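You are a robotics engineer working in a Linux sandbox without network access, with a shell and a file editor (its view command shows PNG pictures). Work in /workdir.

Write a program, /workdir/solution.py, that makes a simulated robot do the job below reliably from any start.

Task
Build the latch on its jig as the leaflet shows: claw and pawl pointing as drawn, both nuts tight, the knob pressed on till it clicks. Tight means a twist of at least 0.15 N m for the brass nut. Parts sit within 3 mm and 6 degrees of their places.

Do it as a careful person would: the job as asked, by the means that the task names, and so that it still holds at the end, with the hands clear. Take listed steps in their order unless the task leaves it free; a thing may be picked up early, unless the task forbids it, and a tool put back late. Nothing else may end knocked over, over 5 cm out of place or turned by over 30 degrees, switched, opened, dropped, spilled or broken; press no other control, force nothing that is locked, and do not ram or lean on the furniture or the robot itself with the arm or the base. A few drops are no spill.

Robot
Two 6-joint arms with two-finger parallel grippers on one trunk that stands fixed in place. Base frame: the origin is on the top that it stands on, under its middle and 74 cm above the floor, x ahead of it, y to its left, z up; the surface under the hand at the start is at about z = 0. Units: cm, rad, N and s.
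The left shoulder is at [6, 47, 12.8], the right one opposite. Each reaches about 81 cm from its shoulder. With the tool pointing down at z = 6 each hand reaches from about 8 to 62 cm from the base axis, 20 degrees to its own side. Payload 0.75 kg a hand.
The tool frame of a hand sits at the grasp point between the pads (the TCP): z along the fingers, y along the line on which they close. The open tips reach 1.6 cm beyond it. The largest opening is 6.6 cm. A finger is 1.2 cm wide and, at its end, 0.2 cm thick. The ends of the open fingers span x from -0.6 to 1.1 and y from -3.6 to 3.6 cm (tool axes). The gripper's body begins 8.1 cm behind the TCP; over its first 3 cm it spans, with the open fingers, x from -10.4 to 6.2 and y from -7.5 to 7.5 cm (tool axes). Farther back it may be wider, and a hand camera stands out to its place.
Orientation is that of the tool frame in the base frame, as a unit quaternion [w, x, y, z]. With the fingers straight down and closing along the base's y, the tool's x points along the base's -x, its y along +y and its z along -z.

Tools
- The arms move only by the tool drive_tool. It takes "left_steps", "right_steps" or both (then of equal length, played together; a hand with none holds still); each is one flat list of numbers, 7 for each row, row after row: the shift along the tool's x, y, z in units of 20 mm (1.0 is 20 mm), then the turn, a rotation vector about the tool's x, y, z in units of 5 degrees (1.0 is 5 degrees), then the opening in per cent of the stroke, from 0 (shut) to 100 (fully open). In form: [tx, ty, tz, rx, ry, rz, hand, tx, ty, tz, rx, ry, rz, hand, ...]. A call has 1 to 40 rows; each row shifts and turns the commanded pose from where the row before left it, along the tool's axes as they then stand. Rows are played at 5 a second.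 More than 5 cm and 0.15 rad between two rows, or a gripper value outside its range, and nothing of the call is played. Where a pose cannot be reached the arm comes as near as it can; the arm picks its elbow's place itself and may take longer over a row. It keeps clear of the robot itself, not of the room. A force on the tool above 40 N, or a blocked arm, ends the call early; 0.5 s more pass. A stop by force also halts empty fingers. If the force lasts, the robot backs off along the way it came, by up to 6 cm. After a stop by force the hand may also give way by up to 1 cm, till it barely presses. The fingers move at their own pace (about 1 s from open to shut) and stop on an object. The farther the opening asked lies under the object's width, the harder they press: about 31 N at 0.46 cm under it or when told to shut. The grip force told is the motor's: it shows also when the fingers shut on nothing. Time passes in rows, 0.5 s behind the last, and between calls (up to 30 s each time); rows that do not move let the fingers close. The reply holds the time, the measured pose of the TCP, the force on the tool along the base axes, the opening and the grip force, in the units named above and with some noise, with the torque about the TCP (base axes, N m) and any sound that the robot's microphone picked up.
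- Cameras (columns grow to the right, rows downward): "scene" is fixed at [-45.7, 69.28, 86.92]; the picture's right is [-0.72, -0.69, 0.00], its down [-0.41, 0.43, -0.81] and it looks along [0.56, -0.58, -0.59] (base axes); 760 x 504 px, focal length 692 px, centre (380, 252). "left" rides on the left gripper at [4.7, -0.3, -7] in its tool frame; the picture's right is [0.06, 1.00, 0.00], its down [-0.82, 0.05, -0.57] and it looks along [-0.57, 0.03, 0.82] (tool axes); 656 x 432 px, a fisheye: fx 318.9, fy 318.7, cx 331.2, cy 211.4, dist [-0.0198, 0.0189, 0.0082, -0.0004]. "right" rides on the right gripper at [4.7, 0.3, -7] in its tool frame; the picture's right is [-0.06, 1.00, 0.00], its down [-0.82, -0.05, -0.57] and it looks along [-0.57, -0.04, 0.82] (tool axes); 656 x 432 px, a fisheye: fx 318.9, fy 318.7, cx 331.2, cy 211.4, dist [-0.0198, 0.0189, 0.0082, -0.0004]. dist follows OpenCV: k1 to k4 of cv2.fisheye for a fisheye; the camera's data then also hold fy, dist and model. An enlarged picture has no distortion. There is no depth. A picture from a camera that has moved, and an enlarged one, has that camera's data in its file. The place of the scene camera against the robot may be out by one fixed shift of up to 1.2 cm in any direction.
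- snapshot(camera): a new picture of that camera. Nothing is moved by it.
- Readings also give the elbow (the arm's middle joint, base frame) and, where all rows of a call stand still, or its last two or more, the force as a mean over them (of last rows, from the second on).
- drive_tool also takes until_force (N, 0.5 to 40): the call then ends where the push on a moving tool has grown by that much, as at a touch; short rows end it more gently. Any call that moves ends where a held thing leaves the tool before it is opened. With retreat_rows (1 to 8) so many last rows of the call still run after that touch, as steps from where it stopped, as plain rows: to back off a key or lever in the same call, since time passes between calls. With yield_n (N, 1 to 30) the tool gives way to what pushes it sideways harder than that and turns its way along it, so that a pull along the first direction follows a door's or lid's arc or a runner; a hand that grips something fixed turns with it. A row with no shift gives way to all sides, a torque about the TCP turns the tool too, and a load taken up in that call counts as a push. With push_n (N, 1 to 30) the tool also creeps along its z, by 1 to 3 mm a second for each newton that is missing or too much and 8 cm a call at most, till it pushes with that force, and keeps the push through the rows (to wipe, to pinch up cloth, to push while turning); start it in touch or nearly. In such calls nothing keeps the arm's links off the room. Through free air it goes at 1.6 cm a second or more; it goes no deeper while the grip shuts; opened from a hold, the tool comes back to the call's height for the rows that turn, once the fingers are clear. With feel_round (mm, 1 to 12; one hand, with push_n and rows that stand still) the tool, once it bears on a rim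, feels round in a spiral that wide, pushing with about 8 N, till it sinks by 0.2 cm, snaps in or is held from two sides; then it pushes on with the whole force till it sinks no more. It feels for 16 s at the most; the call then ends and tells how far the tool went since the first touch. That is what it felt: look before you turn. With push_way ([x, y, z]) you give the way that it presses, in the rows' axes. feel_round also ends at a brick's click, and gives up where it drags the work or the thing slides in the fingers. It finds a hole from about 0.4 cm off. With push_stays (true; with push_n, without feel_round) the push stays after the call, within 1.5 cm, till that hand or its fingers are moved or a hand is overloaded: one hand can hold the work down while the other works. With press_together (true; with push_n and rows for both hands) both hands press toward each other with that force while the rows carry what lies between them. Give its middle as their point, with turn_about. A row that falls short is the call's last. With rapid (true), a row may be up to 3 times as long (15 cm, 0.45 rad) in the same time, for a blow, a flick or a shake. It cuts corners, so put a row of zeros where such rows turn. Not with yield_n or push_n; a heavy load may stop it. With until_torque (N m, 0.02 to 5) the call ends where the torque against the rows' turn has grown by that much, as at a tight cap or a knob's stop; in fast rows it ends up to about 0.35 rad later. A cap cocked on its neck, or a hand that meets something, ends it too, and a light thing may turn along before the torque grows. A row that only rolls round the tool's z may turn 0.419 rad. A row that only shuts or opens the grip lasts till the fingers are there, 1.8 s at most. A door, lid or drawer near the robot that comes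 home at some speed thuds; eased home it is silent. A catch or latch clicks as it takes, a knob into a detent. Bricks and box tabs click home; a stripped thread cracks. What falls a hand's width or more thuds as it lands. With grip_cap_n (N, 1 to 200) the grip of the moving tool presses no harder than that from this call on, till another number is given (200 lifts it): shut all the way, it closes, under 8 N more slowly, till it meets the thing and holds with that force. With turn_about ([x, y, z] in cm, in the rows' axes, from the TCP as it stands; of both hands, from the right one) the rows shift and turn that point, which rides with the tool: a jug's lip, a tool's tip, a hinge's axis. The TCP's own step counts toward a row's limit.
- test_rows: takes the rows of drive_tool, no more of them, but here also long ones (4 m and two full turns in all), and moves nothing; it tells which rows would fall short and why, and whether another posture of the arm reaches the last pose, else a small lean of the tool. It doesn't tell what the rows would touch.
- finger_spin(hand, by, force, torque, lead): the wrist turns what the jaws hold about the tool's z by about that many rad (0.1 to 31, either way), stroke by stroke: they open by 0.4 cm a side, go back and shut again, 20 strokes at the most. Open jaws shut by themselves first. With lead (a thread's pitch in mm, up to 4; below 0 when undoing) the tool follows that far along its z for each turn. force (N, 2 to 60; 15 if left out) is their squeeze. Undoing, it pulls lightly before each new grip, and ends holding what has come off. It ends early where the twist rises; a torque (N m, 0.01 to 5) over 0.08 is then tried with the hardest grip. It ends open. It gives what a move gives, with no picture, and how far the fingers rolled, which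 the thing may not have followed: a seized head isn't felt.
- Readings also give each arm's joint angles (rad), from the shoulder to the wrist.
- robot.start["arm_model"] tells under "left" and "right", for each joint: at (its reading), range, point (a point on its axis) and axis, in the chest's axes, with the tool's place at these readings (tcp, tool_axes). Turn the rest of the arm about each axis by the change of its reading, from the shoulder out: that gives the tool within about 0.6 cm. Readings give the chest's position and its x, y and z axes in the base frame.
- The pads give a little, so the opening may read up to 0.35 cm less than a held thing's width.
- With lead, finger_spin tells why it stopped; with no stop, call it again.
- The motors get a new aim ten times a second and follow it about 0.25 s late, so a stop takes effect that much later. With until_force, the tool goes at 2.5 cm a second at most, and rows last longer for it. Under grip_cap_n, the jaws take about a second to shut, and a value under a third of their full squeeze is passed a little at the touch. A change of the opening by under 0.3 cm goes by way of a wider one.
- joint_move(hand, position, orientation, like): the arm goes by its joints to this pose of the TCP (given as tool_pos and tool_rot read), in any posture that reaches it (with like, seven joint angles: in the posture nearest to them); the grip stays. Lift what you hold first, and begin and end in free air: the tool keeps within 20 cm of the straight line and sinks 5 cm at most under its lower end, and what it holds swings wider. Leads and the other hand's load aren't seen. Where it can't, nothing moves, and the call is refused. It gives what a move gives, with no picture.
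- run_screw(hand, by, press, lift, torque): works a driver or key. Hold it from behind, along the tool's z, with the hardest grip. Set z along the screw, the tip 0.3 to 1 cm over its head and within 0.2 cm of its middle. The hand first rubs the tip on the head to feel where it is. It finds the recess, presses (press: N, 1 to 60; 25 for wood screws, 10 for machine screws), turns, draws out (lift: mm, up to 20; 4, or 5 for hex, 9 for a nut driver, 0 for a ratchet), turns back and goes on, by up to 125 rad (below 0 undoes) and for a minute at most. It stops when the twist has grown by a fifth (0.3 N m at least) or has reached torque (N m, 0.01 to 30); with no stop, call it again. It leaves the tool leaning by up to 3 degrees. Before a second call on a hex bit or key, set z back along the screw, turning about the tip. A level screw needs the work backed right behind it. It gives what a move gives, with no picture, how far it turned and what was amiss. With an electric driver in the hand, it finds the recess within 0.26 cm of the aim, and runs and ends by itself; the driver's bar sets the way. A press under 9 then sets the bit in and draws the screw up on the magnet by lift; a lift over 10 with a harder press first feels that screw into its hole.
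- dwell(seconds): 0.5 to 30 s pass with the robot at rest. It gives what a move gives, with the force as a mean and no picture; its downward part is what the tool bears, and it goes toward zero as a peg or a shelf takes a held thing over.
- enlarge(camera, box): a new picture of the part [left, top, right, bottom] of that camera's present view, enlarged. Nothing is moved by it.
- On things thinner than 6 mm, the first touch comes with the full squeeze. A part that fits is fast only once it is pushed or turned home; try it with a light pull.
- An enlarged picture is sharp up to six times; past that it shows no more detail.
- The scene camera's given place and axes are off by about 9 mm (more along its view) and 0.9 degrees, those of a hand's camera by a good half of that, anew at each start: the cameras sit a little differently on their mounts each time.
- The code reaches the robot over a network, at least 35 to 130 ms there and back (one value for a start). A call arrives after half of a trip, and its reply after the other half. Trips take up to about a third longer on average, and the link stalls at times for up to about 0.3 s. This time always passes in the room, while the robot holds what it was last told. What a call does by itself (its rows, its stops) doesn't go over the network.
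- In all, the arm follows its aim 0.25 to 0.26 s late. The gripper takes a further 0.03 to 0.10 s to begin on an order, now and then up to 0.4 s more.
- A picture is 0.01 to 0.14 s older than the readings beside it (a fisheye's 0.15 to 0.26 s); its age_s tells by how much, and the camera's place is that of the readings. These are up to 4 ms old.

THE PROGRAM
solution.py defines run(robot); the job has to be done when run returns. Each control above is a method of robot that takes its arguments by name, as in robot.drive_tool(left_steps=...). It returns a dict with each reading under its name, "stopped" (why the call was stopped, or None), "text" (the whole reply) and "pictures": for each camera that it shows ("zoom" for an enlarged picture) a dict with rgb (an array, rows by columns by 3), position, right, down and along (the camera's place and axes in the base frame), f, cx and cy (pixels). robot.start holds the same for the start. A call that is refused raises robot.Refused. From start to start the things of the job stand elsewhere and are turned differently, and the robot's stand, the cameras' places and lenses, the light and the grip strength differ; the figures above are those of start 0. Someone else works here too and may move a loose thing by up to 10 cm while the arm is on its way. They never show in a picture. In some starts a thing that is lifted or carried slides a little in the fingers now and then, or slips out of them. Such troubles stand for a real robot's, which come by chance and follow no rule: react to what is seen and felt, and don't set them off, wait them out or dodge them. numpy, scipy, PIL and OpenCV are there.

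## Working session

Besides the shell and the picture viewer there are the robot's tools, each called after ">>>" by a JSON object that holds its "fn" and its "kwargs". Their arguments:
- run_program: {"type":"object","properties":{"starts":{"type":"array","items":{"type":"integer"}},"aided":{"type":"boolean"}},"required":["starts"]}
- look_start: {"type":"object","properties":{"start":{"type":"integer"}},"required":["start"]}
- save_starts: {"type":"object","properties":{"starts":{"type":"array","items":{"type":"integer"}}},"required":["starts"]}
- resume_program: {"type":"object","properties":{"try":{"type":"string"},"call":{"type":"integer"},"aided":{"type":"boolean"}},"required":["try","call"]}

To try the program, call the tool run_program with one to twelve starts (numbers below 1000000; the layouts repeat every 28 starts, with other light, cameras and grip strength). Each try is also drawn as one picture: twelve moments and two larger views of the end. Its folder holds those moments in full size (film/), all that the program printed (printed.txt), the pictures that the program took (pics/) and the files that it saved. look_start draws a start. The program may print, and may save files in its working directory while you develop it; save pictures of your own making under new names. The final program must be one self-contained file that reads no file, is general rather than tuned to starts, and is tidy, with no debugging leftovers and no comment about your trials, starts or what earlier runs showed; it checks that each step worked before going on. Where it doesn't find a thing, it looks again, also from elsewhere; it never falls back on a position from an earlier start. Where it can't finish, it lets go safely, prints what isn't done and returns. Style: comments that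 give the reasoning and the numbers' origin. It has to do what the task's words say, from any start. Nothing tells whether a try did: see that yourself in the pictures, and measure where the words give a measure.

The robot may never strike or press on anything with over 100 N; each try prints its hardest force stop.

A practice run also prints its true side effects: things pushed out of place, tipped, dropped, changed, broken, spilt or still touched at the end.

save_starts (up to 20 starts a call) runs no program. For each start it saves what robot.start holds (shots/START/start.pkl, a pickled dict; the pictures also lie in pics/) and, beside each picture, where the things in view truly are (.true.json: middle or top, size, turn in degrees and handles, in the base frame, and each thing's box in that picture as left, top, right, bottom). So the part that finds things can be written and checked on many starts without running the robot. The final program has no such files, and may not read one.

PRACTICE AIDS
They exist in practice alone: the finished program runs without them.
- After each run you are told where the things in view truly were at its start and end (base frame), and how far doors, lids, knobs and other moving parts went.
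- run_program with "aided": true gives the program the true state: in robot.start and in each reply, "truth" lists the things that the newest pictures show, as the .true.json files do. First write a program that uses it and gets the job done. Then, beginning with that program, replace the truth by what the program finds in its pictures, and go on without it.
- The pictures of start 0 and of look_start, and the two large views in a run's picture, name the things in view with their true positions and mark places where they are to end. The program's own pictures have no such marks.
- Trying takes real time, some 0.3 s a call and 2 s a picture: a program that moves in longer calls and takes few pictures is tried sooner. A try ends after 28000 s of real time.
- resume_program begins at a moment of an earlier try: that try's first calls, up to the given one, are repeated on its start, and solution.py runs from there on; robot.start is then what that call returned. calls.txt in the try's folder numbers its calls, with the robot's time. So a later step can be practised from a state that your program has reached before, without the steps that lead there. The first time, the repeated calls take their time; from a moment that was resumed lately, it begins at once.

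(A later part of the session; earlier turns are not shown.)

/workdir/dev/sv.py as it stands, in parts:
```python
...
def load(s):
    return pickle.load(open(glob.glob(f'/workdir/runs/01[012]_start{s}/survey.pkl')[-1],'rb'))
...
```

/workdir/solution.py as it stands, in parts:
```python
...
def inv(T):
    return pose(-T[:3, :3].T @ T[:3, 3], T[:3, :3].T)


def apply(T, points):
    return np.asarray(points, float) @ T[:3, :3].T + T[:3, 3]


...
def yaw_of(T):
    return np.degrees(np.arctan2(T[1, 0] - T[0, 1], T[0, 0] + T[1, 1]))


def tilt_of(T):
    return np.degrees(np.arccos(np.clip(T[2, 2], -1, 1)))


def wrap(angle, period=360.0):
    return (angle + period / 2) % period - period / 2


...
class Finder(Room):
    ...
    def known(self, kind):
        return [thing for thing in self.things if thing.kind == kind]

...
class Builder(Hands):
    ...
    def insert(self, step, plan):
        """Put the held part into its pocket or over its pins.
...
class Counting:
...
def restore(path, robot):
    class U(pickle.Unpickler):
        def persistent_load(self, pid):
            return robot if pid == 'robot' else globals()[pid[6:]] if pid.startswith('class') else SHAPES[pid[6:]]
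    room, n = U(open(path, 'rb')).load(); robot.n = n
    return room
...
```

```bash
cd /workdir; ls shots | head -40 | tr '\n' ' '; ls shots/0 shots/0/pics; python3 - <<'E'
import json,glob,numpy as np
for s in range(0,28):
    T={}
    for f in glob.glob(f'shots/{s}/pics/*.true.json'):
        d=json.load(open(f)); d=d if isinstance(d,list) else d.get('things',d)
        for t in d: T.setdefault(t['name'],[]); T[t['name']]+= [t] if t['centre'] not in [u['centre'] for u in T[t['name']]] else []
    if s==0: print({k:[(t['centre'],t['size'],t['yaw']) for t in v] for k,v in T.items()})
    b=T.get('latch bracket')
    for k in T:
        if 'rest' in k and b:
            for r in T[k]:
                d=np.array(r['centre'])-b[0]['centre']; a=np.radians(b[0]['yaw'])
                if np.hypot(*d[:2])<5: print(s,k,np.round([d[0]*np.cos(a)+d[1]*np.sin(a),-d[0]*np.sin(a)+d[1]*np.cos(a)],2),round(r['yaw']-b[0]['yaw']),b[0].get('tilt'))
E
```

```text
0 1 10 11 12 13 14 15 16 17 18 19 2 20 21 22 23 24 25 26 27 3 4 5 6 7 8 9 shots/0:
pics
start.pkl

shots/0/pics:
000_left.json
000_left.png
000_left.true.json
000_right.json
000_right.png
000_right.true.json
000_scene.json
000_scene.png
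000_scene.true.json
{'latch bracket': [([25.8, 19.0, 1.1], [12.5, 11.3, 2.1], 108.0)], 'pivot bolt': [([5.5, -15.6, 1.8], [2.2, 1.9, 3.7], -75.0), ([22.3, -0.7, 1.8], [2.2, 1.9, 3.7], -101.0)], 'forked claw': [([45.8, -20.4, 0.4], [3.9, 5.1, 0.8], 140.0)], 'latch pawl': [([55.2, -42.1, 1.0], [7.2, 4.8, 2.0], 31.0)], 'cover strap': [([39.3, -32.3, 1.4], [8.7, 1.9, 0.4], -122.0)], 'brass nut': [([30.5, -19.6, 0.8], [2.0, 2.0, 1.6], -53.0), ([11.7, -6.0, 0.8], [2.0, 2.0, 1.6], 22.0)], 'release knob': [([30.5, 6.9, 1.3], [1.8, 1.8, 2.6], 43.0)], 'bracket rest': [([38.0, 20.0, 0.6], [6.0, 6.0, 1.2], -90.0)], 'strap rest': [([39.3, -32.3, 0.6], [6.0, 4.0, 1.2], -122.0)], 'leaflet': [([61.7, -8.9, 13.3], [42.0, 19.3, 26.5], -90.0)]}
4 bracket rest [2.79 0.29] -278 0
9 bracket rest [-0.93 -4.12] 26 15
13 bracket rest [0.68 3.13] -228 0
15 bracket rest [3.24 2.53] -11 0
23 bracket rest [3.31 1.72] 16 11
25 bracket rest [-0.4   3.36] -222 0
```

```bash
cd /workdir; cat > dev/q3.py <<'E'
import sys; sys.path.insert(0,'/workdir')
import solution as S, numpy as np, json, pickle,glob
from solution import *
class R:
    Refused=Exception
    start=pickle.load(open('/workdir/shots/0/start.pkl','rb'))
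    def test_rows(self,**k): return {'text':'','stopped':None}
for d in sorted(glob.glob('/workdir/runs/024_*')):
    try:
        b=restore(d+'/cp_bearings.pkl',Counting(R())); e=restore(d+'/cp_knob.pkl',Counting(R()))
    except Exception as x: continue
    br=b.known('bracket')[0].T
    print(d[-8:], 'bracket z %.1f tilt %.1f'%(br[2,3],tilt_of(br)), [ (apply(inv(br),r.T[:3,3]), round(wrap(yaw_of(r.T)-yaw_of(br),180))) for r in e.known('bracket rest')], len(b.known('bracket rest')))
E
python3 dev/q3.py
```

```text
_start11 bracket z 3.3 tilt 6.4 [(array([ 54.04,  59.23, -11.55]), -41)] 1
_start12 bracket z 1.8 tilt 1.2 [(array([87.96, 37.37, -3.43]), 81)] 1
_start13 bracket z 10.8 tilt 0.8 [(array([  3.43,  37.14, -10.31]), -48)] 0
_start15 bracket z 16.6 tilt 1.6 [] 0
_start16 bracket z 1.5 tilt 2.4 [(array([ 17.38, -71.72,   1.63]), -1)] 1
_start17 bracket z -1.0 tilt 2.8 [(array([ -27.92, -170.98,    9.3 ]), -22)] 1
_start18 bracket z 1.3 tilt 1.2 [(array([-161.46,  -53.76,   -0.06]), 88)] 1
_start19 bracket z 3.8 tilt 6.0 [(array([ 89.31, -21.79, -12.82]), 67)] 1
_start21 bracket z 4.4 tilt 8.6 [(array([ 61.85,  34.32, -15.13]), 6)] 1
4_start3 bracket z 5.9 tilt 6.8 [(array([ 11.63,  92.6 , -16.81]), -27)] 1
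```

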